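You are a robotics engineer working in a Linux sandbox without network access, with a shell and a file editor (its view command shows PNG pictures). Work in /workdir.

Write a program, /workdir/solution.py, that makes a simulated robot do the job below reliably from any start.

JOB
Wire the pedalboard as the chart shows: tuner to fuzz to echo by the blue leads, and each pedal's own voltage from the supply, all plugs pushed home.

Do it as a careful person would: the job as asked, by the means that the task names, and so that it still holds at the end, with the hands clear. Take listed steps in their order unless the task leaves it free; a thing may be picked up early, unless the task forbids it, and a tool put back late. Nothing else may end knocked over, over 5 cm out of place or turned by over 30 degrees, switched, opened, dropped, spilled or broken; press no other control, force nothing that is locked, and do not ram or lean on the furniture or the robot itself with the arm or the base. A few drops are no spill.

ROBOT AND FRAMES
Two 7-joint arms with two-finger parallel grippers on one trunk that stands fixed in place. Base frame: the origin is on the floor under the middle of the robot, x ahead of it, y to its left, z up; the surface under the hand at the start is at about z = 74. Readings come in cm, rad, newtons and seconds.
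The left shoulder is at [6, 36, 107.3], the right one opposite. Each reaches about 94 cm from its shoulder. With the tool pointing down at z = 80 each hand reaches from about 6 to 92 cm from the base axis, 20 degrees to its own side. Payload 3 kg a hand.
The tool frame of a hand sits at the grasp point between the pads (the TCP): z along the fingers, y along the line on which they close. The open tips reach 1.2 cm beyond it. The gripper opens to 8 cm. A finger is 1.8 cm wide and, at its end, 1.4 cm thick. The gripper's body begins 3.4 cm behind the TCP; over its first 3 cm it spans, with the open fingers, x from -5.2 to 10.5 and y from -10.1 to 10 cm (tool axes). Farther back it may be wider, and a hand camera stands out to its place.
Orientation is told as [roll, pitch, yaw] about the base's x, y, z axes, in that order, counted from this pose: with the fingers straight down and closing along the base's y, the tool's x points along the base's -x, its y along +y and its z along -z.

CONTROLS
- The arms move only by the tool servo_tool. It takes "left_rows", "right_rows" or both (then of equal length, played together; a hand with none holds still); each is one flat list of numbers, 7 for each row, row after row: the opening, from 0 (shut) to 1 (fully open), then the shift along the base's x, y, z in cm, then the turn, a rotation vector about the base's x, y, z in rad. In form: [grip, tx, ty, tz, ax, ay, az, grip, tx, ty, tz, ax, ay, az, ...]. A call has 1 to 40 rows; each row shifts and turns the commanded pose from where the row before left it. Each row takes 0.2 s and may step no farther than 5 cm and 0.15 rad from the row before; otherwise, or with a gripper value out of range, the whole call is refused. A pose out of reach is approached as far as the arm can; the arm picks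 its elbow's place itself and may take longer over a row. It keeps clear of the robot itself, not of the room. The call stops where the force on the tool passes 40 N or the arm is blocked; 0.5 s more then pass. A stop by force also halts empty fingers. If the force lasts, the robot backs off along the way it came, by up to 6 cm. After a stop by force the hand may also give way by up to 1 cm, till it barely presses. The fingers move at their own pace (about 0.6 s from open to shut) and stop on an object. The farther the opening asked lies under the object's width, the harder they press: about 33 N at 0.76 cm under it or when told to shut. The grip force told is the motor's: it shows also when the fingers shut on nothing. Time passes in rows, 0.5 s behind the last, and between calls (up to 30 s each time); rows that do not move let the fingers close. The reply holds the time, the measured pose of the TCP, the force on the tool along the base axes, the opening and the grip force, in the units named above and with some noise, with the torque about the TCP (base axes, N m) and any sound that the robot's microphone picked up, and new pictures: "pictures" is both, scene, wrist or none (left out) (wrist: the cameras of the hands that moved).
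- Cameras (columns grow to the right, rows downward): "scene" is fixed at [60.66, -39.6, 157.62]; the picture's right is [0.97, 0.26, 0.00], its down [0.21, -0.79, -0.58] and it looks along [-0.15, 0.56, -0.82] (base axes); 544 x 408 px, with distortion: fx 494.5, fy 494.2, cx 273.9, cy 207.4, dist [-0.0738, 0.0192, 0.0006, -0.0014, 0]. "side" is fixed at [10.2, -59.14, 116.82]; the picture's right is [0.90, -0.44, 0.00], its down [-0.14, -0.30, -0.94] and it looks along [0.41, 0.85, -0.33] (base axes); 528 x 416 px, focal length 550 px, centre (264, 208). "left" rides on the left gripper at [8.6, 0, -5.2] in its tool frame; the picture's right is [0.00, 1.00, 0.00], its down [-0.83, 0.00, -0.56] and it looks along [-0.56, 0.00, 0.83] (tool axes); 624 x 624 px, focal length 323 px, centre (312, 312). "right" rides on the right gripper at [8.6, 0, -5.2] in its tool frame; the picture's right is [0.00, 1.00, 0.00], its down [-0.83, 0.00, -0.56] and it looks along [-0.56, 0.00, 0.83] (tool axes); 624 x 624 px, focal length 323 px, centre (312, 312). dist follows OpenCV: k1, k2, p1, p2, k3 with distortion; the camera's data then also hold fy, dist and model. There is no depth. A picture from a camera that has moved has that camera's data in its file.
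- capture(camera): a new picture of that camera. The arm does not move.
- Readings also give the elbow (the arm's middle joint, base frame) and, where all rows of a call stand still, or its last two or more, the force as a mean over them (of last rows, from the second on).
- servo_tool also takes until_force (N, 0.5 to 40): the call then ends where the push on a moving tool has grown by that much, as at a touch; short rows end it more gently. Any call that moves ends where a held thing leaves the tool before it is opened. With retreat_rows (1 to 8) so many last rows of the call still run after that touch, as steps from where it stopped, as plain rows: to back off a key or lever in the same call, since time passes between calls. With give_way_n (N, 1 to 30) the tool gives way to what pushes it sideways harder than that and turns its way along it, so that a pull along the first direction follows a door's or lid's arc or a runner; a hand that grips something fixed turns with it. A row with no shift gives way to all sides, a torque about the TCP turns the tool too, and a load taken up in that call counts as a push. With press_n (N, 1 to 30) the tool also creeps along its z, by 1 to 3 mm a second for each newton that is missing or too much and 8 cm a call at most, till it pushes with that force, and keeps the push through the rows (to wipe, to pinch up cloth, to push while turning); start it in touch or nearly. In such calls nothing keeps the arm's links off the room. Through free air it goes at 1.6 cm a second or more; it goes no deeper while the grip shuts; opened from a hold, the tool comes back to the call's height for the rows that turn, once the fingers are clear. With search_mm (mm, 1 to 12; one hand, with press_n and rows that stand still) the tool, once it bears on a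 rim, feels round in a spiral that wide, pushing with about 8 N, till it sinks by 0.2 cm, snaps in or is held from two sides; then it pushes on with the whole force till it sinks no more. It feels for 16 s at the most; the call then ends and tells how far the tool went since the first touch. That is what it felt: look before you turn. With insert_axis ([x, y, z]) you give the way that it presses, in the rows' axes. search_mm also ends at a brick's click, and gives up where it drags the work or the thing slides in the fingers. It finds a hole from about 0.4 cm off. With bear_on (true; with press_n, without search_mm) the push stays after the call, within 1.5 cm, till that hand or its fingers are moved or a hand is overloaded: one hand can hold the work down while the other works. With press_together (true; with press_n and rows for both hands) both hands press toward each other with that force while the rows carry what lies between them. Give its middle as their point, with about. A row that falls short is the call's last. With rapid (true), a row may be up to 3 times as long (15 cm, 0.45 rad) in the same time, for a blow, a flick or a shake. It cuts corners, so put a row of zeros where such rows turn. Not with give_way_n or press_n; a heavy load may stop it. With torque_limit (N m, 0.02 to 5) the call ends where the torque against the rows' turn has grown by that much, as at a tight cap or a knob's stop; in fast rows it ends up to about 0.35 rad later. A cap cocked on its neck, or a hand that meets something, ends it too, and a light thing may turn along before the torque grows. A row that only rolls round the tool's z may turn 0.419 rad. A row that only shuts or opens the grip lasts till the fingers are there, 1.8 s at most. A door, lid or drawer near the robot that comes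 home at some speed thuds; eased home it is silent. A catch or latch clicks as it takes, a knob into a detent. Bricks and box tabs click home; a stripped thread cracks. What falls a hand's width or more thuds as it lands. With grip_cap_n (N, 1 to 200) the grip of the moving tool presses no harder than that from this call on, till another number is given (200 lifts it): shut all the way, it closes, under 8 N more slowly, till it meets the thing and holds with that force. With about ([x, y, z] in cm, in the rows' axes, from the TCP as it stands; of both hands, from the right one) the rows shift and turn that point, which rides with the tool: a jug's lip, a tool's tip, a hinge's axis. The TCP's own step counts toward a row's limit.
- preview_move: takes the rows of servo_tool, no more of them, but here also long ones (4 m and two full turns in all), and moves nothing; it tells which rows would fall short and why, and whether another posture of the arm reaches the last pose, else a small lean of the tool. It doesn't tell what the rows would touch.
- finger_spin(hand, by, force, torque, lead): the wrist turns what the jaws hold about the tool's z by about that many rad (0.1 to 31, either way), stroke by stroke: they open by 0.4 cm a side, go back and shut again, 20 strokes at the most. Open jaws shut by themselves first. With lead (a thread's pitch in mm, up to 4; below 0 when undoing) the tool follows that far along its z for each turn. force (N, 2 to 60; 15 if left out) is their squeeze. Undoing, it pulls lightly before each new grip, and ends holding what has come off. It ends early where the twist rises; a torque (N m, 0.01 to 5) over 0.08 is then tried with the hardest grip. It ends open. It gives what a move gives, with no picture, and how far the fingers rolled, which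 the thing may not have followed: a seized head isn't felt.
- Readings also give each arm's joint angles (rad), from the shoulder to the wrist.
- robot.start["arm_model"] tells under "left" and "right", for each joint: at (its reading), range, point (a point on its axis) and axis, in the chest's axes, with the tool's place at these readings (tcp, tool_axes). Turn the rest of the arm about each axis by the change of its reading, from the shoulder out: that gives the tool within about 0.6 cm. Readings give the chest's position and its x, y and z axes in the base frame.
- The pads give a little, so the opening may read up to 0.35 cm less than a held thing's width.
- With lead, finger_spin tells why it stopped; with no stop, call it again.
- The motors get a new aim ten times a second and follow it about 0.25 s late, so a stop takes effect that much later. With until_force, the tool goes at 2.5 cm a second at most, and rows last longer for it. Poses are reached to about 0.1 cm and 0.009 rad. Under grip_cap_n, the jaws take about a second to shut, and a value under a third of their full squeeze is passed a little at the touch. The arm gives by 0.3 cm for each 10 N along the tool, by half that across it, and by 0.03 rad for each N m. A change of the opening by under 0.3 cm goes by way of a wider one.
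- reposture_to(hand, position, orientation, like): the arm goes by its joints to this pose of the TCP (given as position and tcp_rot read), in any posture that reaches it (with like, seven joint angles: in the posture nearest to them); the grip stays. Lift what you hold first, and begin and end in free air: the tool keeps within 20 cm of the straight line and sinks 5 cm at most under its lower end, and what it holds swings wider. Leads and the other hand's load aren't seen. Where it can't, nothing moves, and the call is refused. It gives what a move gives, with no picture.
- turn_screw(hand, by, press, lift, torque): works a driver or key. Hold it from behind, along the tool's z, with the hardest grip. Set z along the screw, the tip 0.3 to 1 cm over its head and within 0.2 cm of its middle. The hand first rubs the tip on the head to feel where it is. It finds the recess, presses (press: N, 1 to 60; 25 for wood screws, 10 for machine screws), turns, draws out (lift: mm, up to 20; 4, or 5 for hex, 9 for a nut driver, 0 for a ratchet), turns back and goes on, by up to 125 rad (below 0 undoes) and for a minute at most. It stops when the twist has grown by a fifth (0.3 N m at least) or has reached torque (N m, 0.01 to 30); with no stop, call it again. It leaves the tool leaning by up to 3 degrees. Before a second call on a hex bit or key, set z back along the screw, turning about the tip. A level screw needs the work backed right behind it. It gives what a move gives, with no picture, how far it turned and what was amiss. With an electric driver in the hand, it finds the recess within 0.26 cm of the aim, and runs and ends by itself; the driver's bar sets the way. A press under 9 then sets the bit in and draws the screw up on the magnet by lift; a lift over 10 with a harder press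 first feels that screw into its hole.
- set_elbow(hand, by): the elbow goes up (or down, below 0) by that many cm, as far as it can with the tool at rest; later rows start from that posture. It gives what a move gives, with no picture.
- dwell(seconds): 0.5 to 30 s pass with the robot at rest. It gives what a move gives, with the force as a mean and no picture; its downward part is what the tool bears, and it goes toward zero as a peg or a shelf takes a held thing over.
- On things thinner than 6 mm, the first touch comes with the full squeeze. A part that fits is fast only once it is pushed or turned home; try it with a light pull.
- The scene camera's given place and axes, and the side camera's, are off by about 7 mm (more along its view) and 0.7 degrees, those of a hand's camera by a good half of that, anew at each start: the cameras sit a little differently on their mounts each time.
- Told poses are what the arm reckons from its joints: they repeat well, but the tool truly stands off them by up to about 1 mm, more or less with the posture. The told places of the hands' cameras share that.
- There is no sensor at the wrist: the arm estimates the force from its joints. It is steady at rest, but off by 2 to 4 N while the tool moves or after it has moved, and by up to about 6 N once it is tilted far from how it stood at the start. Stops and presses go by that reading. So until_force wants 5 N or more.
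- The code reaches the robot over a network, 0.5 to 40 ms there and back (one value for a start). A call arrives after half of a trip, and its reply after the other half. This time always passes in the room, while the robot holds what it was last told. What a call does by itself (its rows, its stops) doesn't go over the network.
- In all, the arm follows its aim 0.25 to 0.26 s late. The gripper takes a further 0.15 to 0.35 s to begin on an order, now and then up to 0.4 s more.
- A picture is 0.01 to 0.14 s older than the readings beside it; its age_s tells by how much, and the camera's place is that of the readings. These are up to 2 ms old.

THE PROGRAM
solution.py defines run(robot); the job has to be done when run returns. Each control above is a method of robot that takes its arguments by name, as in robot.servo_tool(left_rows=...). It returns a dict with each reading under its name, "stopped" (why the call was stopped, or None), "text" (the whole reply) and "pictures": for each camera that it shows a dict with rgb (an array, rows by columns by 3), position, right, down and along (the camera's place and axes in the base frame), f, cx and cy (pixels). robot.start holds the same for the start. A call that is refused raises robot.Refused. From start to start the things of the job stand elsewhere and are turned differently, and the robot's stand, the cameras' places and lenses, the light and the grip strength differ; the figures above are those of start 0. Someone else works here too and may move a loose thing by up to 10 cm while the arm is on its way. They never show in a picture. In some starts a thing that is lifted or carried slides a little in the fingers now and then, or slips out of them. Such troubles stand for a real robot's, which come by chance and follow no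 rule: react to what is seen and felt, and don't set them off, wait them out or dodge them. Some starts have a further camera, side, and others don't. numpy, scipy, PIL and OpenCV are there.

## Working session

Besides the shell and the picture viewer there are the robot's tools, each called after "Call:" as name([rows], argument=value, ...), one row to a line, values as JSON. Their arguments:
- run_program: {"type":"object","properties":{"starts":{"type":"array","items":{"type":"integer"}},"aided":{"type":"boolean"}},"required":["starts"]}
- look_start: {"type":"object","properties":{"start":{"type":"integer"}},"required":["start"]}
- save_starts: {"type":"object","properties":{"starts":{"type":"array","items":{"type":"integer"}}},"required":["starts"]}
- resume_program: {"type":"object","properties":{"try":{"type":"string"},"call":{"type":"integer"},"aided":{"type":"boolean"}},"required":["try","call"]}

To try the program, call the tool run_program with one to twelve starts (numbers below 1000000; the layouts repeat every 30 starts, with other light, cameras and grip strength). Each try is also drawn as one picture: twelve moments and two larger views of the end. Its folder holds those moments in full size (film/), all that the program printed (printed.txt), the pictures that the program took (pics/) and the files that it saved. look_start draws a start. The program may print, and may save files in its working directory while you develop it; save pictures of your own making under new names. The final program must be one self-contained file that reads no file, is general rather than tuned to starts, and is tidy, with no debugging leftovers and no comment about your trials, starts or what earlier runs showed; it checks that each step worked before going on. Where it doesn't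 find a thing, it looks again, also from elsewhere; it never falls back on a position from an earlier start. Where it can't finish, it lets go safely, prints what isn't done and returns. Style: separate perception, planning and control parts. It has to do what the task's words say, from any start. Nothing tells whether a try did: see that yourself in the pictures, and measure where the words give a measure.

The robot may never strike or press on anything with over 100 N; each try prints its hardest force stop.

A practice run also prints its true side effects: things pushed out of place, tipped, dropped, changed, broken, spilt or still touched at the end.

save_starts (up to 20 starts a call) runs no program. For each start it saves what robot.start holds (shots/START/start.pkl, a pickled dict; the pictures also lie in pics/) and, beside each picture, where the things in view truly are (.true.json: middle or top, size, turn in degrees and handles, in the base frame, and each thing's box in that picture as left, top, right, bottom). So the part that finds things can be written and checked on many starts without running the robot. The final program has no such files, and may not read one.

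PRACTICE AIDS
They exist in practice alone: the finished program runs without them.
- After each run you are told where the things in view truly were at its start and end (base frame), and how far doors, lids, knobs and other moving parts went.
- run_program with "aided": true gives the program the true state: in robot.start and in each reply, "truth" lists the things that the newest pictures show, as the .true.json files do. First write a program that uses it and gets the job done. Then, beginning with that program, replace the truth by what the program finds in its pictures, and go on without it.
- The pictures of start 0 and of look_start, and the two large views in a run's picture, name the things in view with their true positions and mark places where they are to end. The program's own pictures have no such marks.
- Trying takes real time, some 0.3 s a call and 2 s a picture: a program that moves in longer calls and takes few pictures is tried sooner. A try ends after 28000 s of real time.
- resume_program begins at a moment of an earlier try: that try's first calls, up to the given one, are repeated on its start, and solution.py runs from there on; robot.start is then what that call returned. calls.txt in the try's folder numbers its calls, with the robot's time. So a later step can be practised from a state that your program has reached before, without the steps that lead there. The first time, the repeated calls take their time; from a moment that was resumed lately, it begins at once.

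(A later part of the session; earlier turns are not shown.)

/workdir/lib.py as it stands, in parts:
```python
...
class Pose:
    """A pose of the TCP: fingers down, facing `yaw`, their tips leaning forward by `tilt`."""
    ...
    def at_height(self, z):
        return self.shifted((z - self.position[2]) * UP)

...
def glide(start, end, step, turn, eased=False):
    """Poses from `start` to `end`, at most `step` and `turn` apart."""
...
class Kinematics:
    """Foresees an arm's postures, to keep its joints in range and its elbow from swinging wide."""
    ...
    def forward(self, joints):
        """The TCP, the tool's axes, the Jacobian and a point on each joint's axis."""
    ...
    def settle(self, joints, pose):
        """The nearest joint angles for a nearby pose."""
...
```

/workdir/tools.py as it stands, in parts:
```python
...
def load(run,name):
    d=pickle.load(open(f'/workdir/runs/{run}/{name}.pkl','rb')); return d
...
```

```bash
cd /workdir && cat src/f_moves.py && cat src/a_facts.py && cat tmp/elb.py tmp/elb2.py; ls runs | tail -30
```

```text
# ======================================================================================
# Planning: the moves
# ======================================================================================

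FREE_HEIGHT = TABLE + 13.0     # of the TCP: the hand passes over everything on the table
CARRY_HEIGHT = TABLE + 9.0
SHED_HEIGHT = TABLE + 22.0     # of the TCP: the loop of a finished wire cannot stay on a finger
HANG_HEIGHT = TABLE + 39.0     # of the TCP: a lead hangs clear of the table
DRAG_HEIGHT = 1.5              # the fingers pass so high over the table when they drag a lead
RAKE_LENGTH = 9.0
LIFT_YAW = 1.4                 # a hand that faces farther to the left cannot rise high
LAID_OUT = 9.0                 # the plugs of a lead that is laid down lie so far from the board
BEND_RADIUS, LEG_LENGTH = 2.6, 12.4
SPLAY = 0.058                  # the loose plug of a begun wire lies turned by so much for each cm of width


def ready_pose(board, socket, tilt):
    """In front of a socket, where the hand's camera sees both it and the held plug."""
    return Pose(board.point(socket.side, 12.5, TABLE + 6.3), board.yaw, tilt)


def watch_pose(board, socket):
    """Above a socket, where the hand's camera sees the plug in it."""
    return Pose(board.point(socket.side, 3.5, FREE_HEIGHT), board.yaw, 0.25)


def way_in(board, socket, hold):
    """The hand's poses: above the place before the socket, lined up before it, and home."""
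    home = hold.pose_for(seated_plug(board, socket))
    lined_up = home.shifted(-(socket.kind.tip - socket.kind.seated + 0.9) * heading(board.yaw))
    return lined_up.shifted(2.0 * UP), lined_up, home


def finger_room(board, pose):
    """How far the fingers stay from the pedals' face."""
    return board.local(pose.position)[1] - FINGER_WIDTH / 2 - FINGER_REACH * np.sin(pose.tilt)


def laid_lead(board, kind, side):
    """A lead as it will lie when it has been laid down: a U with its plugs toward the board."""
    start = LAID_OUT - kind.boot
    leg, arc = np.arange(start, start + LEG_LENGTH, CORD_STEP), np.linspace(0, np.pi, 14)
    cord = board.point(side + BEND_RADIUS * np.r_[1 + 0 * leg, np.cos(arc), -1 + 0 * leg],
                       np.r_[leg, start + LEG_LENGTH + BEND_RADIUS * np.sin(arc), leg[::-1]], 0.0)
    plugs = (Plug(kind, board.point(side + way * BEND_RADIUS, LAID_OUT, TABLE), board.yaw) for way in (1, -1))
    return Lead(tuple(plugs), cord[:, :2])


@dataclass(frozen=True, eq=False)
class Landing:
    """Lift a lead till it hangs, turn it to face the board and let it down. A leaning hand reaches farther."""
    side: float                     # where the lead hangs
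    out: float = LAID_OUT + 1.0     # where the hand may let go of it
    low_out: float = LAID_OUT + 1.0  # where the hand is when it has come down
    aside: float = 0.0              # how far the hand goes to the left as it comes down
    bow: float = 0.0                # how far its way down bows outward
    turn: float = 0.0               # of the hand, from facing the board
    lean: float = 0.0

    @classmethod
    def by_plug(cls, fall, side, bend):
        """The cord keeps its bend, so the lower plug comes to lie on that side; the hand makes room for it."""
        return cls(side, low_out=fall.hand_out, aside=-bend * (2 * BEND_RADIUS + 1.2 - fall.drift), bow=fall.bow)

    @classmethod
    def by_cord(cls, lead, pose, side):
        """The landing that lays a lead down at `side`, when the hand holds its cord at `pose`.

        Held off the middle of its bend, the lead spreads toward its shorter leg.
        """
        apex, turn = lead.apex, wrap(pose.yaw - lead.apex.yaw)
        ahead = (pose.position - apex.position) @ heading(apex.yaw)
        out = LAID_OUT - lead.kind.boot + LEG_LENGTH + BEND_RADIUS - ahead
        return cls(side - 2.3 * np.sin(2 * turn), out, out - 2.0, turn=turn)

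    def route(self, board, start):
        """The poses on the way up, and those on the way down."""
        behind, touch_out, length = (np.interp(self.out, [10.0, 25.0], ends)
                                     for ends in ([8.0, -5.0], [13.5, 9.0], [33.0, 21.0]))
        height = min(TABLE + length + 12.0, HANG_HEIGHT) + 3.0 * self.lean

        def hanging(side, out, yaw):
            place = board.point(side, out, height) + (behind - 5.0 * self.lean) * heading(yaw - self.turn)
            return Pose(place, yaw, max(start.tilt, self.lean))

        raised, end = start.at_height(CARRY_HEIGHT), self.end(board, start.tilt)
        lift_side = np.clip(board.local(start.position)[0], -8.0, 8.0)
        lifted = hanging(lift_side, 14.5, min(start.yaw, max(LIFT_YAW, end.yaw)))
        over = hanging(self.side, touch_out, end.yaw)
        touch = over.at_height(TABLE + length)
        return ((raised, raised.toward(lifted, 0.75).at_height(TABLE + 22.0), lifted),
                (over, touch, touch.toward(end, 0.5).shifted(-self.bow * heading(board.yaw)), end))

    def end(self, board, tilt):
        return Pose(board.point(self.side + self.aside, self.low_out, TABLE + 7.0), board.yaw + self.turn, tilt)

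    def laid(self, board, tilt):
        """Where to let go of the lead."""
        return Pose(board.point(self.side + self.aside, self.out, TABLE + FINGER_REACH + 0.3 + tilt),
                    board.yaw + self.turn, tilt)


@dataclass(frozen=True, eq=False)
class Carry:
    """Take `plug` to `socket`, with its lead let down at `landing` first.

    Without a socket, lay the lead down there; without a plug, it is held by its cord.
    """
    plug: Plug
    socket: Socket
    landing: Landing = None

    def route(self, board, start):
        """The poses on the way up, and those on the way down."""
        if self.landing:
            return self.landing.route(board, start)
        return (start.at_height(FREE_HEIGHT),), (ready_pose(board, self.socket, start.tilt).at_height(FREE_HEIGHT),)

    def poses(self, board, pose):
        """Every pose on the way, from above the grasp at `pose` on."""
        up, down = self.route(board, pose)
        if self.socket is None:
            return pose.at_height(FREE_HEIGHT), pose, *up, *down, self.landing.laid(board, pose.tilt)
        home = way_in(board, self.socket, Hold.of(self.plug, pose))[-1]
        return pose.at_height(FREE_HEIGHT), pose, *up, *down, ready_pose(board, self.socket, pose.tilt), home


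@dataclass(frozen=True, eq=False)
class Slide:
    """Push a plug into its socket, draw it out, or drag a lead over the table."""
    shift: np.ndarray
    turn: float = 0.0

    def end(self, pose):
        return Pose(pose.position + self.shift, pose.yaw + self.turn, pose.tilt)

    def poses(self, _, pose):
        return pose.at_height(FREE_HEIGHT), pose, self.end(pose)
"""Wire the pedalboard: two blue patch leads and two black power leads.

Lengths are in cm and angles in rad, in the robot's base frame unless said otherwise.
"""
from collections import Counter, namedtuple
from contextlib import contextmanager, suppress
from dataclasses import dataclass, replace
from functools import cache, cached_property
from itertools import product

import cv2
import numpy as np
from scipy.optimize import least_squares
from scipy.spatial import cKDTree
from scipy.spatial.transform import Rotation

# ======================================================================================
# What is known beforehand: the chart and the sizes of the things and of the hand
# ======================================================================================

TABLE = 74.0
UP, STILL = np.array([0.0, 0.0, 1.0]), np.zeros(3)


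@dataclass(frozen=True)
class Fall:
    """How a lead that hangs by one plug comes down on the table. Its cord pushes the lower plug ahead."""
    hand_out: float       # the hand ends so far from the board,
    bow: float            # on a way that bows outward by so much;
    plug_out: float       # the lower plug then lies so far from the board,
    drift: float          # and so far to the side of where it hung
    spread: float         # half the width that the lead may take up


@dataclass(frozen=True)
class Kind:
    """A type of lead. Places along the plug count from its middle toward its tip."""
    name: str
    boot: float           # where the cord enters the boot
    body: tuple           # rear and front end of the body
    tip: float
    radius: float         # of the body
    shaft_radius: float
    cord_radius: float
    hold: float           # where the fingers take the body
    seated: float         # how far its middle stays outside the socket
    push: float           # the force that surely sends it home
    fall: Fall


PATCH = Kind("blue", -3.75, (-2.8, 0.7), 3.7, 0.7, 0.32, 0.275, -1.25, 0.55, 19.0, Fall(11.0, 0.0, 11.3, 4.8, 6.3))
POWER = Kind("black", -2.28, (-1.27, 1.3), 2.2, 0.525, 0.275, 0.19, -0.45, 1.2, 15.0, Fall(19.5, 3.0, 13.5, 1.6, 4.2))
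CORD_LENGTH = 33.0


@dataclass(frozen=True)
class Socket:
    name: str
    kind: Kind
    side: float           # to the left of the board's middle


SOCKETS = {socket.name: socket for socket in (
    Socket("tuner in", PATCH, 19.2), Socket("tuner out", PATCH, 15.6),
    Socket("fuzz in", PATCH, 10.4), Socket("fuzz 9 V", POWER, 6.8), Socket("fuzz out", PATCH, 3.2),
    Socket("supply 18 V", POWER, -2.4), Socket("supply 9 V", POWER, -6.4),
    Socket("echo in", PATCH, -12.0), Socket("echo 18 V", POWER, -15.6), Socket("echo out", PATCH, -19.2))}

# Each wire of the chart: its left and its right socket.
CHART = [(SOCKETS[left], SOCKETS[right]) for left, right in (
    ("fuzz out", "echo in"), ("fuzz 9 V", "supply 9 V"),
    ("supply 18 V", "echo 18 V"), ("tuner out", "fuzz in"))]

SOCKET_HEIGHT = TABLE + 3.95
PEDAL_BOTTOM, PEDAL_TOP, KNOB_TOP = TABLE + 2.5, TABLE + 6.5, TABLE + 8.2
PEDAL_HALF_WIDTH, PEDAL_DEPTH = 5.4, 10.7
FUZZ_SIDE, ECHO_SIDE = 6.8, -15.6
BOARD_HALF_WIDTH, BOARD_DEPTH = 22.2, 13.0

FINGER_REACH = 1.27       # beyond the TCP
FINGER_WIDTH, FINGER_THICKNESS = 1.8, 1.43
FULL_OPENING = 8.0


def heading(angle):
    return np.array([np.cos(angle), np.sin(angle), 0.0])


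def on_table(points):
    """The places on the table that have the x and y of these."""
    return np.insert(points[..., :2], 2, TABLE, axis=-1)


def wrap(angle):
    return (angle + np.pi) % (2 * np.pi) - np.pi


@dataclass(frozen=True, eq=False)
class Pose:
    """A pose of the TCP: fingers down, facing `yaw`, their tips leaning forward by `tilt`."""
    position: np.ndarray
    yaw: float
    tilt: float = 0.0

    @cached_property
    def axes(self):
        return Rotation.from_euler("yz", [-self.tilt, self.yaw]).as_matrix() * [-1, 1, -1]

    def shifted(self, shift):
        return replace(self, position=self.position + shift)

    def at_height(self, z):
        return self.shifted((z - self.position[2]) * UP)

    def toward(self, other, share):
        return Pose(self.position + share * (other.position - self.position),
                    self.yaw + share * (other.yaw - self.yaw),
                    self.tilt + share * (other.tilt - self.tilt))


@dataclass(frozen=True, eq=False)
class Board:
    """The pedalboard: the middle of its row of sockets, and the way that plugs go in."""
    origin: np.ndarray
    yaw: float

    def point(self, side, out, z):
        """The place `side` to the left of the middle and `out` in front of the sockets."""
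        side, out, z = (part[..., None] for part in np.broadcast_arrays(side, out, z))
        return (self.origin * [1, 1, 0] + side * heading(self.yaw + np.pi / 2)
                - out * heading(self.yaw) + z * UP)

    def shift(self, side, out):
        return self.point(side, out, 0.0) - self.point(0.0, 0.0, 0.0)

    def local(self, points):
        """The side and out of these places."""
        offset = points - self.origin
        return offset @ heading(self.yaw + np.pi / 2), -offset @ heading(self.yaw)

    def mouth(self, socket):
        return self.point(socket.side, 0.0, self.origin[2])

    def moved(self, change):
        return Board(self.origin + change[:3], self.yaw + change[3])


class Trouble(Exception):
    """A step did not work; the message tells which."""
import sys; sys.path.insert(0,'/workdir')
from ev import *
import glob,os,re,pickle
from multiprocessing import Pool
def one(p):
    run=p.split('/')[-2]; R=rec(run); out=[]; lean=[]
    last=dict(R[0][2])
    for i,(n,k,r) in enumerate(R[1:],1):
        if n.startswith('note:') or not r: continue
        m=re.search(r'[^\n]*leant[^\n]*',r.get('text',''))
        if m: lean.append((round(r['t']),m.group(0)))
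        if 'left_elbow' in r:
            out.append((n,{a:v for a,v in k.items()},{a:last.get(a) for a in ('t','left_position','left_tcp_rot','left_joint angles','left_elbow')},{a:r.get(a) for a in ('t','left_position','left_tcp_rot','left_joint angles','left_elbow','stopped')}))
        last.update(r)
    return run,out,lean,{k:v for k,v in R[0][2].items() if k not in('pictures','truth')}
if __name__=='__main__':
    ps=sorted(glob.glob('/workdir/runs/03[3-8]_*/rec.pkl'))
    with Pool(2) as p: D=p.map(one,ps)
    pickle.dump(D,open('/workdir/tmp/elb.pkl','wb'))
    for run,out,lean,_ in D:
        ys=sorted((o[3]['left_elbow'][1] for o in out),reverse=True)
        if ys[0]>38.3 or lean: print(run,np.round(ys[:4],1),lean[:3])
    print(len(D))
import sys; sys.path.insert(0,'/workdir')
from lib import *
import pickle
np.set_printoptions(precision=2,suppress=True,linewidth=200)
D=pickle.load(open('/workdir/tmp/elb.pkl','rb'))
s=D[0][3]; K=Kinematics(s['arm_model']['left'],np.array(s['chest position']),s['chest axes'])
print(K.rest,K.limits.T)
class P:
    def __init__(s,p,a): s.position,s.axes=p,a
rows=[]
for run,out,_,s in D[-24:]:
    K=Kinematics(s['arm_model']['left'],np.array(s['chest position']),s['chest axes'])
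    for n,k,a,b in out:
        if n!='servo_tool' or 'left_rows' not in k or b['stopped'] or 'press_n' in k: continue
        R=np.reshape(k['left_rows'],(-1,7))[:,1:]
        q=np.array(a['left_joint angles']); pos,ax,_,_=K.forward(q); qs=[q]
        for r in R:
            pos=pos+r[:3]; ax=Rotation.from_rotvec(r[3:]).as_matrix()@ax; q=K.settle(q,P(pos,ax)); qs.append(q)
        q1=np.array(b['left_joint angles']); t,_,J,pts=K.forward(q1); nv=np.linalg.svd(J)[2][-1]
        if (K.forward(q1+0.01*nv)[3][3,1]-pts[3,1])<0: nv=-nv
        rows.append(dict(run=run,t=b['t'],T=b['t']-a['t'],R=R,qs=np.array(qs),q1=q1,res=nv@(q1-q),nv=nv,ey=b['left_elbow'][1],py=K.forward(q)[3][3,1],ay=pts[3,1],y0=a['left_elbow'][1],uf='until_force' in k))
pickle.dump((rows,D[0][3]),open('/workdir/tmp/elb2.pkl','wb'))
print(len(rows),'model point vs reading',np.mean([r['ey']-r['ay'] for r in rows]),np.std([r['ey']-r['ay'] for r in rows]))
e=np.array([r['ay']-r['py'] for r in rows]); print(np.percentile(e,[0,1,5,50,95,99,100]))
for r in sorted(rows,key=lambda r:r['py']-r['ay'])[:25]: print(r['run'],r['t'],'T%.1f n%d'%(r['T'],len(r['R'])),r['uf'],'y0 %.1f pred %.1f act %.1f res %.2f'%(r['y0'],r['py'],r['ay'],r['res']),r['R'].sum(0),r['qs'][0],r['q1'])
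037_start145
037_start146
037_start147
037_start149
038_start150
038_start153
038_start158
038_start159
038_start164
038_start167
038_start169
038_start171
038_start175
038_start179
038_start199
038_start209
039_start210
039_start211
039_start212
039_start213
039_start214
039_start215
039_start216
039_start217
039_start218
039_start219
039_start220
039_start221
040_start211
041_start211
```

```bash
cd /workdir && head -c 3000 runs/039_start211/printed.txt; echo; sed -n 1,60p runs/039_start211/calls.txt | cut -c1-260; cat runs/040_start211/printed.txt | head -40; cat runs/041_start211/printed.txt | head -40
```

```text
Taking a black cord to a better place with the left hand.
Taking a blue cord to a better place with the left hand.
Trouble: the left hand did not get there: stopped in row 16 (left hand): the arm was blocked (forearm on something outside); the commanded pose is now the measured one
Dragging a black lead into the open with the left hand.
Trouble: the fingers shut to 0.00 cm, not to 0.38 cm
Dragging a black lead into the open with the left hand.
Trouble: the fingers shut to 0.00 cm, not to 0.38 cm
Taking a blue plug to a better place with the left hand.
Taking a black plug to fuzz 9 V with the left hand.
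Taking a black plug to supply 9 V with the left hand.
Taking a blue plug to fuzz in with the left hand.
Taking a blue plug to tuner out with the left hand.
Taking a blue plug to fuzz out with the left hand.
Taking a blue plug to echo in with the left hand.
Taking a black plug to supply 18 V with the left hand.
Taking a black plug to echo 18 V with the left hand.
The pedalboard is wired.

1 2.4 s servo_tool
2 4.2 s servo_tool
3 4.2 s capture
4 6.2 s servo_tool
5 6.2 s capture
6 7.5 s servo_tool
7 7.6 s capture
8 9.6 s servo_tool
9 9.6 s capture
10 12.4 s servo_tool
11 12.4 s capture
12 13.8 s servo_tool
13 13.8 s capture
14 15.9 s servo_tool
15 16.0 s capture
16 17.9 s servo_tool
17 18.0 s capture
18 20.6 s servo_tool
19 20.7 s capture
20 30.4 s reposture_to
21 31.9 s servo_tool
22 33.8 s servo_tool
23 37.2 s servo_tool
24 38.1 s servo_tool
25 41.7 s servo_tool
26 44.8 s servo_tool
27 49.4 s dwell
28 53.3 s servo_tool
29 54.6 s servo_tool
30 57.2 s servo_tool
31 58.3 s servo_tool
32 60.1 s servo_tool
33 62.5 s servo_tool
34 62.5 s capture
35 71.5 s reposture_to
36 73.4 s servo_tool
37 74.5 s servo_tool
38 77.9 s servo_tool
39 79.0 s servo_tool
40 82.8 s servo_tool
41 86.1 s servo_tool
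42 88.5 s servo_tool
43 89.3 s servo_tool
44 90.7 s servo_tool
45 92.5 s servo_tool
46 93.8 s servo_tool
47 93.9 s capture
48 96.0 s servo_tool
49 96.1 s capture
50 98.8 s servo_tool
51 98.8 s capture
52 108.5 s servo_tool
53 109.7 s servo_tool
54 113.0 s servo_tool
55 114.2 s servo_tool
56 115.7 s servo_tool
57 117.5 s servo_tool
58 119.2 s servo_tool
59 119.2 s capture
60 121.4 s servo_tool
stopped None
text t: 86.1
left_position: [64.94, 20.37, 79.11]
left_tcp_rot: [0.0, -0.147, 0.107]
left_force: [-0.2, 0.0, 0.4]
left_torque: [0.08, -0.16, 0.09]
left_opening: 0.44
left_finger_force: 26.4
left_joint angles: [0.93, 0.745, -0.628, 2.018, 0.785, 0.478, -0.133]
left_elbow: [25.6, 17.81, 126.01]
right_position: [34.02, -41.95, 111.03]
right_tcp_rot: [0.002, -0.002, 0.0]
right_force: [0.6, -0.2, -0.9]
right_torque: [0.02, -0.06, -0.03]
right_opening: 7.99
right_finger_force: 0.0
right_joint angles: [0.223, -0.951, -0.346, 2.712, -0.284, 1.358, 0.08]
right_elbow: [-14.1, -43.39, 132.0]
left joints allow a turn about the tool's z of: [4.712, -2.443]
the left forearm leant on something, up to 16 N
chest position: [0.0, -0.01, 107.3]
chest axes: [[1.0, 0.0, 0.0001], [0.0, 1.0, 0.0001], [-0.0001, -0.0001, 1.0]]
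stops so far: 1
t 86.1
left_position [64.94, 20.37, 79.11]
left_tcp_rot [0.0, -0.147, 0.107]
left_force [-0.2, 0.0, 0.4]
left_torque [0.08, -0.16, 0.09]
left_opening 0.44
left_finger_force 26.4
left_joint angles [0.93, 0.745, -0.628, 2.018, 0.785, 0.478, -0.133]
left_elbow [25.6, 17.81, 126.01]
left joints allow a turn about the tool's z of [4.712, -2.443]
t: 82.8
left_position: [57.7, 25.03, 103.56]
left_tcp_rot: [0.002, -0.145, 0.107]
left_force: [-0.5, 0.7, -1.6]
left_torque: [0.09, -0.18, -0.03]
left_opening: 0.44
left_finger_force: 26.4
left_joint angles: [1.48, -0.239, -1.229, 2.285, -0.377, 0.834, 0.593]
left_elbow: [13.3, 41.51, 138.71]
right_position: [34.04, -41.94, 111.02]
right_tcp_rot: [0.002, -0.002, 0.0]
right_force: [0.3, 0.3, -0.2]
right_torque: [-0.06, -0.18, 0.05]
right_opening: 7.99
right_finger_force: 0.0
right_joint angles: [0.225, -0.951, -0.346, 2.712, -0.284, 1.36, 0.079]
right_elbow: [-14.1, -43.39, 132.0]
left joints allow a turn about the tool's z of: [4.712, -1.571]
the left forearm leant on something, up to 90 N
chest position: [0.02, 0.0, 107.3]
chest axes: [[1.0, 0.0001, -0.0001], [-0.0001, 1.0, 0.0001], [0.0001, -0.0001, 1.0]]
stops so far: 1
stopped in row 16 (left hand): the arm was blocked (forearm on something outside); the commanded pose is now the measured one
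```

```bash
cd /workdir && cat > tmp/elb3.py <<'E'
import sys; sys.path.insert(0,'/workdir')
from lib import *
import pickle
np.set_printoptions(precision=2,suppress=True,linewidth=200)
D=pickle.load(open('/workdir/tmp/elb.pkl','rb'))
for run,out,_,s in D:
    ys=[o[3]['left_elbow'][1] for o in out]
    if max(ys)>39.0:
        i=int(np.argmax(ys)); print('==',run)
        for n,k,a,b in out[max(0,i-8):i+3]:
            print(n, round(b['t'],1), len(k.get('left_rows',[]))//7, np.array(b['left_position']),np.array(b['left_tcp_rot']),np.array(b['left_joint angles']),np.array(b['left_elbow']), np.array(k.get('like',[])))
E
python tmp/elb3.py | head -150
```

```text
== 033_start33
servo_tool 541.3 2 [65.97 31.03 87.05] [-0.   -0.25  0.06] [ 0.09  0.39 -0.01  2.21 -0.09  0.3   0.23] [ 25.49  34.29 133.51] []
servo_tool 542.8 1 [66.14 27.47 86.96] [ 0.   -0.25  0.05] [ 0.17  0.4  -0.03  2.19 -0.12  0.31  0.3 ] [ 25.71  32.89 133.21] []
servo_tool 543.7 1 [66.32 23.7  87.01] [ 0.   -0.25  0.06] [ 0.24  0.42 -0.04  2.15 -0.14  0.34  0.39] [ 25.9   31.4  132.78] []
servo_tool 544.8 2 [66.64 18.19 86.99] [-0.   -0.25  0.06] [ 0.34  0.46 -0.05  2.08 -0.17  0.37  0.5 ] [ 26.19  29.29 131.99] []
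servo_tool 545.7 1 [66.83 14.21 86.95] [-0.   -0.24  0.05] [ 0.4   0.49 -0.05  2.02 -0.17  0.41  0.56] [ 26.6   27.79 131.3 ] []
servo_tool 546.8 2 [67.15  8.67 87.03] [ 0.   -0.25  0.05] [ 0.49  0.55 -0.07  1.92 -0.2   0.46  0.66] [ 26.9   25.51 130.09] []
servo_tool 547.6 1 [67.43  5.1  87.06] [ 0.   -0.25  0.06] [ 0.53  0.59 -0.06  1.83 -0.2   0.51  0.71] [ 27.3   24.01 129.  ] []
reposture_to 552.8 0 [67.48  5.07 87.07] [ 0.   -0.25  0.06] [ 0.44  0.59  0.04  1.83 -0.3   0.52  0.77] [ 27.99  25.39 128.91] [ 0.4   0.59  0.08  1.83 -0.34  0.53  0.79]
servo_tool 555.5 11 [ 37.95  32.06 111.  ] [ 0. -0.  0.] [ 0.18 -0.76 -0.04  2.65 -0.03  1.25  0.15] [ -9.5   39.09 135.9 ] []
== 035_start80
servo_tool 149.1 5 [49.74 13.4  80.35] [0.   0.01 0.04] [-0.26  0.48  0.65  2.37 -0.66  0.47  0.98] [ 26.99  36.4  132.3 ] []
servo_tool 151.4 7 [57.55 13.79 78.76] [0.   0.07 0.04] [-0.25  0.68  0.63  2.08 -0.62  0.65  0.85] [ 31.4  37.5 127.8] []
servo_tool 154.2 11 [59.71 13.8  78.77] [0.   0.08 0.04] [-0.24  0.72  0.62  2.   -0.6   0.7   0.81] [ 32.19  37.5  126.69] []
servo_tool 155.6 1 [59.69 13.81 78.89] [0.   0.08 0.04] [-0.24  0.72  0.63  2.   -0.6   0.7   0.81] [ 32.21  37.51 126.81] []
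servo_tool 157.3 5 [59.7  13.87 86.99] [0.   0.08 0.04] [-0.33  0.55  0.74  2.03 -0.46  0.81  0.72] [ 28.3   37.71 131.1 ] []
servo_tool 161.6 19 [59.68 13.91 95.85] [-0.    0.08  0.04] [-0.42  0.39  0.86  2.   -0.31  0.97  0.64] [ 24.01  37.21 134.5 ] []
servo_tool 162.9 3 [ 50.01  19.69 101.13] [-0.    0.14  0.04] [-0.63 -0.15  0.94  2.31  0.2   1.07  0.24] [  9.99  30.62 139.28] []
reposture_to 165.2 0 [ 50.01  19.6  101.15] [0.   0.15 0.04] [-0.9  -0.24  1.2   2.3   0.31  1.1   0.15] [  9.08  27.51 138.71] [-0.94 -0.28  1.23  2.3   0.34  1.11  0.13]
servo_tool 166.9 5 [52.89 29.21 87.02] [-0.  -0.   0.7] [-0.86  0.27  0.95  2.48 -0.43  0.55  1.15] [ 19.59  41.39 136.5 ] []
reposture_to 169.3 0 [52.96 29.26 87.03] [-0.01  0.    0.69] [-0.04  0.15  0.17  2.49 -0.04  0.5   0.87] [ 18.81  35.01 137.29] [-0.03  0.15  0.17  2.49 -0.05  0.5   0.88]
servo_tool 170.8 5 [49.12 25.92 80.04] [ 0.   -0.01  0.37] [ 0.03  0.29  0.17  2.57 -0.18  0.28  0.73] [ 22.79  34.09 135.21] []
== 036_start103
servo_tool 113.4 8 [ 47.02  16.13 100.98] [ 0.    0.15 -0.1 ] [-0.35 -0.17  0.77  2.35  0.18  1.07  0.21] [  8.51  30.81 139.4 ] []
reposture_to 119.2 0 [ 46.97  16.11 100.95] [ 0.    0.15 -0.09] [ 0.16 -0.13  0.27  2.35  0.1   1.06  0.28] [  9.5   33.21 139.6 ] [ 0.18 -0.13  0.25  2.35  0.09  1.06  0.28]
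servo_tool 121.9 11 [43.22 34.04 87.04] [0.   0.   1.32] [-0.14 -0.09  0.21  2.81  0.05  0.42  1.34] [ 11.4   35.11 139.49] []
reposture_to 123.0 0 [43.24 34.03 87.06] [ 0.   -0.    1.32] [ 0.01 -0.09  0.05  2.81  0.01  0.42  1.36] [ 11.42  35.59 139.52] [ 0.03 -0.09  0.03  2.82  0.01  0.42  1.37]
servo_tool 124.7 5 [41.88 29.25 80.02] [0.   0.   1.67] [ 0.04  0.16  0.12  2.81 -0.08  0.17  1.91] [ 19.09  34.4  137.2 ] []
servo_tool 128.2 15 [41.94 29.24 75.32] [ 0.   -0.    1.67] [ 0.24  0.35 -0.02  2.77  0.15  0.03  1.74] [ 24.    31.7  134.19] []
servo_tool 129.3 1 [41.93 29.24 75.32] [ 0.   -0.    1.67] [ 0.24  0.35 -0.02  2.77  0.15  0.03  1.74] [ 24.    31.7  134.19] []
servo_tool 137.8 40 [44.8  29.52 94.56] [-0.   -0.01  1.49] [ 0.32 -0.26 -0.16  2.72 -0.07  0.68  1.71] [  6.2   37.3  139.89] []
servo_tool 146.0 38 [ 46.2   29.56 113.14] [ 0.  -0.   1.4] [ 0.33 -0.47 -0.15  2.39 -0.07  1.23  1.62] [ -0.4   39.52 139.09] []
servo_tool 150.3 19 [ 55.06  31.84 112.99] [-0.01 -0.   -0.09] [ 0.56 -0.23 -0.44  2.15 -0.1   1.2   0.07] [  7.9   38.89 139.8 ] []
dwell 154.8 0 [ 55.04  31.85 112.97] [-0.01 -0.   -0.1 ] [ 0.56 -0.23 -0.44  2.15 -0.1   1.2   0.07] [  7.9   38.89 139.8 ] []
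== 036_start111
servo_tool 235.2 6 [ 44.21  18.76 100.96] [-0.    0.15 -0.07] [ 0.01 -0.24  0.39  2.46  0.16  1.06  0.22] [  5.81  32.9  139.81] []
reposture_to 238.8 0 [ 44.2   18.75 100.92] [ 0.    0.15 -0.07] [ 0.19 -0.23  0.21  2.46  0.11  1.06  0.26] [  6.29  34.2  139.91] [ 0.18 -0.23  0.22  2.46  0.11  1.06  0.26]
servo_tool 241.5 11 [44.22 40.13 87.01] [-0.    0.    1.42] [-0.21 -0.06  0.11  2.78  0.02  0.42  1.3 ] [ 12.3   36.51 139.31] []
servo_tool 243.4 5 [43.28 35.11 79.97] [0.   0.   1.76] [-0.17  0.18  0.15  2.79 -0.15  0.18  1.89] [ 19.6   37.   137.02] []
servo_tool 246.7 14 [43.49 35.15 75.33] [0.   0.   1.76] [0.02 0.36 0.   2.74 0.01 0.05 1.78] [ 24.71  35.59 134.01] []
servo_tool 247.8 1 [43.48 35.15 75.33] [0.   0.   1.76] [0.02 0.36 0.   2.74 0.01 0.05 1.78] [ 24.8   35.62 134.02] []
servo_tool 256.3 40 [43.48 34.91 94.63] [-0.   -0.    1.52] [ 0.1  -0.32 -0.07  2.78 -0.04  0.68  1.58] [  4.01  36.79 139.89] []
servo_tool 264.5 38 [ 43.43  34.89 113.15] [-0.    0.    1.39] [ 0.13 -0.58 -0.08  2.47 -0.04  1.25  1.47] [ -4.31  38.   138.19] []
servo_tool 268.8 19 [ 51.74  32.73 113.01] [ 0.   -0.   -0.07] [ 0.38 -0.33 -0.28  2.25 -0.1   1.2   0.09] [  4.51  39.11 139.8 ] []
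dwell 273.3 0 [ 51.73  32.74 113.01] [ 0.   -0.   -0.06] [ 0.38 -0.32 -0.28  2.25 -0.1   1.2   0.09] [  4.51  39.11 139.8 ] []
servo_tool 277.4 18 [46.1  31.45 80.99] [-0.    0.   -0.07] [ 0.42  0.2  -0.26  2.7   0.21  0.26 -0.11] [ 19.62  32.32 136.72] []
== 036_start99
reposture_to 253.9 0 [ 47.74 -10.   101.05] [0.01 0.15 0.17] [ 0.26  0.38  0.61  1.78 -0.1   1.13  1.06] [ 22.28  26.71 134.1 ] [ 0.26  0.38  0.61  1.78 -0.1   1.12  1.06]
servo_tool 256.6 11 [43.88 32.17 87.  ] [0.01 0.   1.19] [-0.16 -0.07  0.27  2.79  0.05  0.43  1.25] [ 12.02  34.69 139.43] []
reposture_to 257.8 0 [43.85 32.12 87.03] [0.01 0.   1.19] [-0.02 -0.07  0.12  2.79  0.02  0.43  1.28] [ 12.01  35.1  139.39] [ 0.01 -0.07  0.1   2.79  0.02  0.42  1.27]
servo_tool 259.8 5 [42.24 27.36 80.07] [0.   0.01 1.53] [ 0.03  0.17  0.17  2.79 -0.13  0.18  1.86] [ 19.38  34.21 137.  ] []
servo_tool 263.3 15 [42.24 27.33 75.3 ] [-0.   -0.    1.53] [ 0.27  0.36 -0.02  2.75  0.09  0.04  1.7 ] [ 24.09  30.99 134.01] []
servo_tool 264.4 1 [42.24 27.34 75.3 ] [-0.   -0.    1.53] [ 0.27  0.36 -0.02  2.75  0.09  0.04  1.7 ] [ 24.09  30.99 134.01] []
servo_tool 272.9 40 [43.67 23.78 94.04] [ 0.   -0.    1.44] [ 0.37 -0.23 -0.06  2.71 -0.03  0.67  1.78] [  6.91  36.2  139.91] []
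servo_tool 281.2 39 [ 44.67  21.76 113.01] [0.  0.  1.4] [ 0.36 -0.45 -0.01  2.38 -0.01  1.22  1.76] [  0.    38.4  139.27] []
servo_tool 284.9 16 [ 50.04  26.37 112.94] [-0.   -0.    0.18] [ 0.52 -0.35 -0.27  2.28 -0.1   1.2   0.47] [  4.2   39.61 139.69] []
dwell 289.4 0 [ 50.02  26.36 112.95] [-0.   -0.    0.18] [ 0.52 -0.35 -0.27  2.28 -0.1   1.2   0.47] [  4.2   39.61 139.69] []
servo_tool 293.3 17 [44.76 23.94 81.04] [-0.   -0.01  0.18] [ 0.55  0.2  -0.21  2.7   0.17  0.25  0.36] [ 18.91  30.11 136.71] []
== 037_start128
servo_tool 227.8 4 [ 51.06  27.32 101.02] [-0.    0.15 -0.12] [ 0.48 -0.11 -0.29  2.33 -0.02  1.07  0.09] [ 10.89  36.09 139.59] []
reposture_to 231.0 0 [ 51.05  27.33 101.02] [-0.    0.15 -0.12] [ 0.36 -0.11 -0.17  2.33 -0.01  1.07  0.07] [ 10.9   35.69 139.61] [ 0.31 -0.11 -0.12  2.33 -0.    1.07  0.07]
servo_tool 234.3 14 [49.99 33.83 87.02] [0.   0.   1.83] [ 0.24  0.07 -0.19  2.6   0.04  0.47  1.86] [ 16.5   35.   138.22] []
reposture_to 235.6 0 [49.97 33.78 86.97] [0.   0.   1.83] [ 0.09  0.07 -0.04  2.6   0.01  0.47  1.88] [ 16.52  35.4  138.2 ] [ 0.06  0.07 -0.01  2.6   0.01  0.47  1.88]
servo_tool 236.8 3 [50.94 29.78 80.01] [0.   0.   1.85] [ 0.18  0.3  -0.04  2.54  0.04  0.3   1.96] [ 23.1   33.21 135.  ] []
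servo_tool 240.2 14 [51.03 29.85 75.41] [0.   0.   1.85] [ 0.3   0.45 -0.12  2.49  0.26  0.2   1.79] [ 26.6  30.6 132.1] []
servo_tool 241.3 1 [50.95 29.84 75.4 ] [-0.    0.    1.85] [ 0.3   0.45 -0.11  2.5   0.26  0.2   1.79] [ 26.51  30.7  132.09] []
servo_tool 249.8 40 [50.53 34.86 93.75] [ 0.   -0.    1.57] [ 0.33 -0.09 -0.31  2.56 -0.04  0.67  1.63] [ 11.49  36.68 139.5 ] []
servo_tool 258.3 40 [ 50.11  37.97 113.15] [0.  0.  1.4] [ 0.28 -0.38 -0.29  2.29 -0.11  1.22  1.45] [  2.5   39.4  139.61] []
servo_tool 262.8 20 [ 57.62  27.81 112.99] [-0.   -0.   -0.12] [ 0.54 -0.12 -0.37  2.05 -0.04  1.2   0.07] [ 10.78  36.61 139.59] []
dwell 267.3 0 [ 57.62  27.82 112.99] [-0.   -0.   -0.12] [ 0.54 -0.12 -0.37  2.05 -0.04  1.2   0.07] [ 10.69  36.61 139.61] []
== 038_start153
servo_tool 798.9 2 [65.98 31.18 86.99] [-0.   -0.25  0.06] [ 0.09  0.39 -0.01  2.21 -0.1   0.29  0.23] [ 25.5   34.38 133.41] []
servo_tool 799.7 1 [66.14 27.45 87.04] [ 0.   -0.25  0.05] [ 0.16  0.4  -0.02  2.18 -0.13  0.32  0.31] [ 25.7   33.01 133.2 ] []
servo_tool 800.5 1 [66.32 23.79 87.01] [-0.01 -0.26  0.06] [ 0.23  0.42 -0.03  2.15 -0.15  0.33  0.39] [ 25.9   31.7  132.91] []
servo_tool 801.5 2 [66.63 18.31 87.  ] [ 0.   -0.25  0.05] [ 0.33  0.46 -0.04  2.08 -0.18  0.38  0.5 ] [ 26.32  29.51 132.1 ] []
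servo_tool 803.0 1 [66.87 14.4  86.99] [ 0.   -0.25  0.05] [ 0.39  0.49 -0.05  2.02 -0.19  0.41  0.57] [ 26.59  28.   131.31] []
servo_tool 804.0 2 [67.09  8.77 87.03] [ 0.   -0.25  0.05] [ 0.47  0.55 -0.05  1.92 -0.2   0.47  0.66] [ 27.    25.71 130.1 ] []
servo_tool 804.9 1 [67.35  5.09 86.96] [-0.   -0.25  0.05] [ 0.52  0.59 -0.05  1.84 -0.21  0.51  0.71] [ 27.39  24.2  129.02] []
reposture_to 811.1 0 [67.36  5.05 86.96] [-0.   -0.25  0.06] [ 0.42  0.59  0.06  1.83 -0.32  0.52  0.78] [ 28.09  25.6  128.88] [ 0.39  0.59  0.09  1.83 -0.34  0.53  0.8 ]
servo_tool 813.9 11 [ 38.03  32.07 111.  ] [-0. -0.  0.] [ 0.17 -0.76 -0.04  2.65 -0.03  1.25  0.15] [ -9.39  39.11 135.9 ] []
== 038_start158
servo_tool 404.6 2 [60.33 33.86 87.  ] [-0.   -0.25 -0.12] [ 0.11  0.27 -0.05  2.41  0.16  0.22 -0.22] [ 22.29  34.7  135.61] []
servo_tool 405.5 1 [59.89 30.25 86.98] [ 0.01 -0.24 -0.12] [ 0.21  0.27 -0.09  2.42  0.09  0.22 -0.08] [ 22.01  33.29 135.6 ] []
servo_tool 406.2 1 [59.4  26.8  86.92] [-0.   -0.25 -0.12] [ 0.28  0.27 -0.1   2.42  0.07  0.21  0.01] [ 21.81  32.29 135.6 ] []
servo_tool 407.1 2 [58.78 21.14 87.1 ] [ 0.   -0.25 -0.12] [ 0.44  0.28 -0.15  2.4  -0.02  0.22  0.2 ] [ 21.49  30.21 135.5 ] []
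servo_tool 407.9 1 [58.23 17.15 86.95] [-0.   -0.25 -0.12] [ 0.51  0.29 -0.15  2.37 -0.04  0.24  0.28] [ 21.51  28.78 135.21] []
servo_tool 408.9 2 [57.57 11.68 86.99] [-0.   -0.25 -0.12] [ 0.62  0.33 -0.17  2.31 -0.09  0.27  0.42] [ 21.3   26.79 134.6 ] []
servo_tool 409.6 1 [57.1   8.04 87.03] [ 0.01 -0.25 -0.12] [ 0.7   0.35 -0.19  2.27 -0.13  0.3   0.52] [ 21.18  25.31 134.1 ] []
reposture_to 414.3 0 [57.13  7.99 86.99] [ 0.01 -0.25 -0.12] [ 0.42  0.35  0.07  2.25 -0.38  0.33  0.71] [ 22.8   27.9  134.13] [ 0.4   0.35  0.08  2.25 -0.37  0.32  0.69]
servo_tool 416.6 9 [ 37.95  32.07 111.08] [-0.01 -0.    0.  ] [ 0.18 -0.76 -0.05  2.65 -0.03  1.25  0.15] [ -9.49  39.21 135.88] []
== 038_start167
servo_tool 227.5 7 [ 52.58  -1.86 101.03] [0.01 0.15 0.01] [0.47 0.29 0.2  1.83 0.04 1.15 0.67] [ 20.11  26.9  135.3 ] []
servo_tool 232.2 10 [45.07 15.52 87.01] [-0.01 -0.01  1.4 ] [ 0.45  0.07  0.03  2.6  -0.02  0.46  1.9 ] [ 15.28  31.18 138.2 ] []
servo_tool 233.3 3 [45.02 15.38 79.96] [0.01 0.   1.4 ] [ 0.45  0.29  0.03  2.57 -0.01  0.29  1.89] [ 20.99  28.4  135.3 ] []
servo_tool 236.7 14 [45.19 15.38 75.38] [0.   0.   1.39] [ 0.59  0.44 -0.07  2.53  0.19  0.17  1.73] [ 23.57  24.91 132.48] []
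servo_tool 237.8 1 [45.21 15.41 75.38] [0.  0.  1.4] [ 0.59  0.44 -0.07  2.53  0.19  0.17  1.73] [ 23.57  24.91 132.48] []
servo_tool 246.4 40 [46.88 13.49 94.59] [-0.   -0.01  1.4 ] [ 0.68 -0.05 -0.18  2.48 -0.02  0.7   1.92] [ 11.98  33.01 139.29] []
servo_tool 252.1 26 [ 47.73  12.52 107.08] [-0.   -0.01  1.4 ] [ 0.66 -0.2  -0.14  2.3  -0.04  1.04  1.94] [  7.99  35.92 139.9 ] []
servo_tool 254.7 10 [ 52.16  30.43 106.98] [0.   0.   0.79] [ 0.6  -0.27 -0.46  2.34 -0.14  1.05  1.01] [  6.9   39.79 139.71] []
dwell 259.2 0 [ 52.16  30.43 106.97] [0.   0.   0.78] [ 0.6  -0.27 -0.46  2.34 -0.14  1.05  1.  ] [  7.    39.81 139.7 ] []
servo_tool 263.0 16 [42.63 30.35 80.95] [0.   0.   0.77] [ 0.63  0.15 -0.41  2.8   0.28  0.22  0.72] [ 17.72  31.5  137.39] []
servo_tool 263.9 2 [40.68 30.23 79.04] [0.   0.   0.78] [ 0.56  0.2  -0.29  2.83  0.43  0.14  0.63] [ 19.    30.6  136.82] []
== 038_start171
servo_tool 719.9 2 [53.32 28.43 87.02] [ 0.01 -0.25 -0.06] [ 0.24  0.13 -0.09  2.63 -0.13  0.13  0.21] [ 18.2   33.79 137.49] []
servo_tool 720.8 1 [53.11 24.74 87.01] [-0.   -0.25 -0.06] [ 0.32  0.14 -0.1   2.61 -0.17  0.14  0.32] [ 18.29  32.81 137.39] []
servo_tool 721.6 1 [52.93 21.18 87.  ] [ 0.   -0.25 -0.06] [ 0.4   0.16 -0.12  2.58 -0.23  0.16  0.45] [ 18.51  31.7  137.19] []
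servo_tool 722.6 2 [52.54 15.51 86.97] [ 0.   -0.25 -0.07] [ 0.51  0.2  -0.12  2.52 -0.29  0.2   0.61] [ 18.79  29.9  136.69] []
servo_tool 723.4 1 [52.31 11.66 87.01] [ 0.   -0.25 -0.06] [ 0.59  0.23 -0.12  2.46 -0.32  0.24  0.72] [ 19.1   28.51 136.31] []
servo_tool 724.3 2 [51.93  5.97 86.93] [ 0.   -0.25 -0.07] [ 0.67  0.28 -0.1   2.37 -0.33  0.29  0.82] [ 19.6   26.29 135.39] []
servo_tool 725.0 1 [51.66  2.35 87.07] [-0.   -0.26 -0.06] [ 0.72  0.32 -0.09  2.3  -0.35  0.33  0.89] [ 19.81  24.9  134.69] []
reposture_to 729.8 0 [51.69  2.36 87.11] [ 0.   -0.25 -0.07] [ 0.43  0.33  0.19  2.28 -0.55  0.37  1.03] [ 21.51  27.2  134.61] [ 0.42  0.33  0.2   2.28 -0.56  0.37  1.04]
servo_tool 732.3 10 [ 37.95  31.95 110.98] [-0.01 -0.01  0.  ] [ 0.17 -0.76 -0.04  2.65 -0.02  1.24  0.15] [ -9.61  39.02 135.9 ] []
```

```bash
cd /workdir && cat > tmp/elb4.py <<'E'
import sys; sys.path.insert(0,'/workdir')
from lib import *
import pickle
np.set_printoptions(precision=2,suppress=True,linewidth=200)
D=pickle.load(open('/workdir/tmp/elb.pkl','rb'))
s=D[0][3]; K=Kinematics(s['arm_model']['left'],np.array(s['chest position']),s['chest axes'])
print(K.rest,K.limits.T, K.shoulder)
q0=np.array([0.93, 0.745, -0.628, 2.018, 0.785, 0.478, -0.133])
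p0=Pose(np.array([64.94,20.37,79.11]),0.107,0.147)
poses=[p0.at_height(83),Pose(np.array([59.5,23.9,96.0]),0.107,0.147),Pose(np.array([57.7,25.03,103.56]),0.107,0.147),Pose(np.array([56.9,25.5,107]),0.107,0.147)]
for step in (8,4,2,1):
    q=q0; st=p0; print('step',step)
    for end in poses:
        for p in glide(st,end,step,step/20): q=K.settle(q,p)
        st=end; print(q,K.forward(q)[3][3])
E
python tmp/elb4.py; ls runs/039_start211 runs/039_start211/pics | head -30
```

```text
[ 0.09 -0.43  0.13  2.51  0.06  1.06  0.18] [[-2.86 -1.73 -2.86  0.1  -2.86 -0.58 -3.65]
 [ 2.86  1.73  2.86  3.04  2.86  3.12  2.08]] [  6.    36.01 107.33]
step 8
[ 0.99  0.67 -0.71  2.05  0.72  0.53 -0.09] [ 23.95  18.43 128.19]
[ 1.4   0.25 -1.17  2.3   0.3   0.63  0.13] [ 15.34  26.56 137.17]
[-1.91  0.25  2.11  2.34 -0.41  0.79  0.62] [ 11.49  41.79 139.  ]
[-1.87  0.28  2.14  2.27 -0.37  0.92  0.58] [ 11.31  42.37 138.92]
step 4
[ 0.99  0.67 -0.71  2.05  0.72  0.53 -0.09] [ 23.95  18.43 128.19]
[ 1.4   0.25 -1.17  2.3   0.31  0.63  0.13] [ 15.33  26.52 137.15]
[ 1.63 -0.39 -1.35  2.27 -0.56  0.89  0.72] [ 14.62  45.74 137.29]
[ 1.51 -0.44 -1.2   2.25 -0.58  0.99  0.73] [ 13.04  47.36 137.13]
step 2
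[ 0.99  0.67 -0.7   2.05  0.72  0.53 -0.09] [ 23.95  18.44 128.21]
[ 1.4   0.25 -1.17  2.29  0.3   0.63  0.13] [ 15.33  26.52 137.15]
[ 1.55 -0.3  -1.29  2.28 -0.45  0.85  0.65] [ 13.79  43.19 138.22]
[ 1.45 -0.38 -1.16  2.26 -0.5   0.96  0.68] [ 12.41  45.65 137.87]
step 1
[ 0.99  0.67 -0.71  2.05  0.72  0.53 -0.09] [ 23.95  18.43 128.2 ]
[ 1.4   0.25 -1.17  2.29  0.3   0.63  0.13] [ 15.33  26.52 137.16]
[ 1.5  -0.25 -1.24  2.29 -0.39  0.83  0.6 ] [ 13.4   41.86 138.6 ]
[ 1.4  -0.35 -1.12  2.26 -0.47  0.95  0.65] [ 12.06  44.72 138.22]
runs/039_start211:
calls.txt
film
film.png
pics
printed.txt
solution.py

runs/039_start211/pics:
000_left.json
000_left.png
000_right.json
000_right.png
000_scene.json
000_scene.png
000_side.json
000_side.png
003_left.json
003_left.png
006_left.json
006_left.png
008_left.json
008_left.png
010_left.json
010_left.png
013_left.json
013_left.png
015_left.json
015_left.png
017_left.json
```

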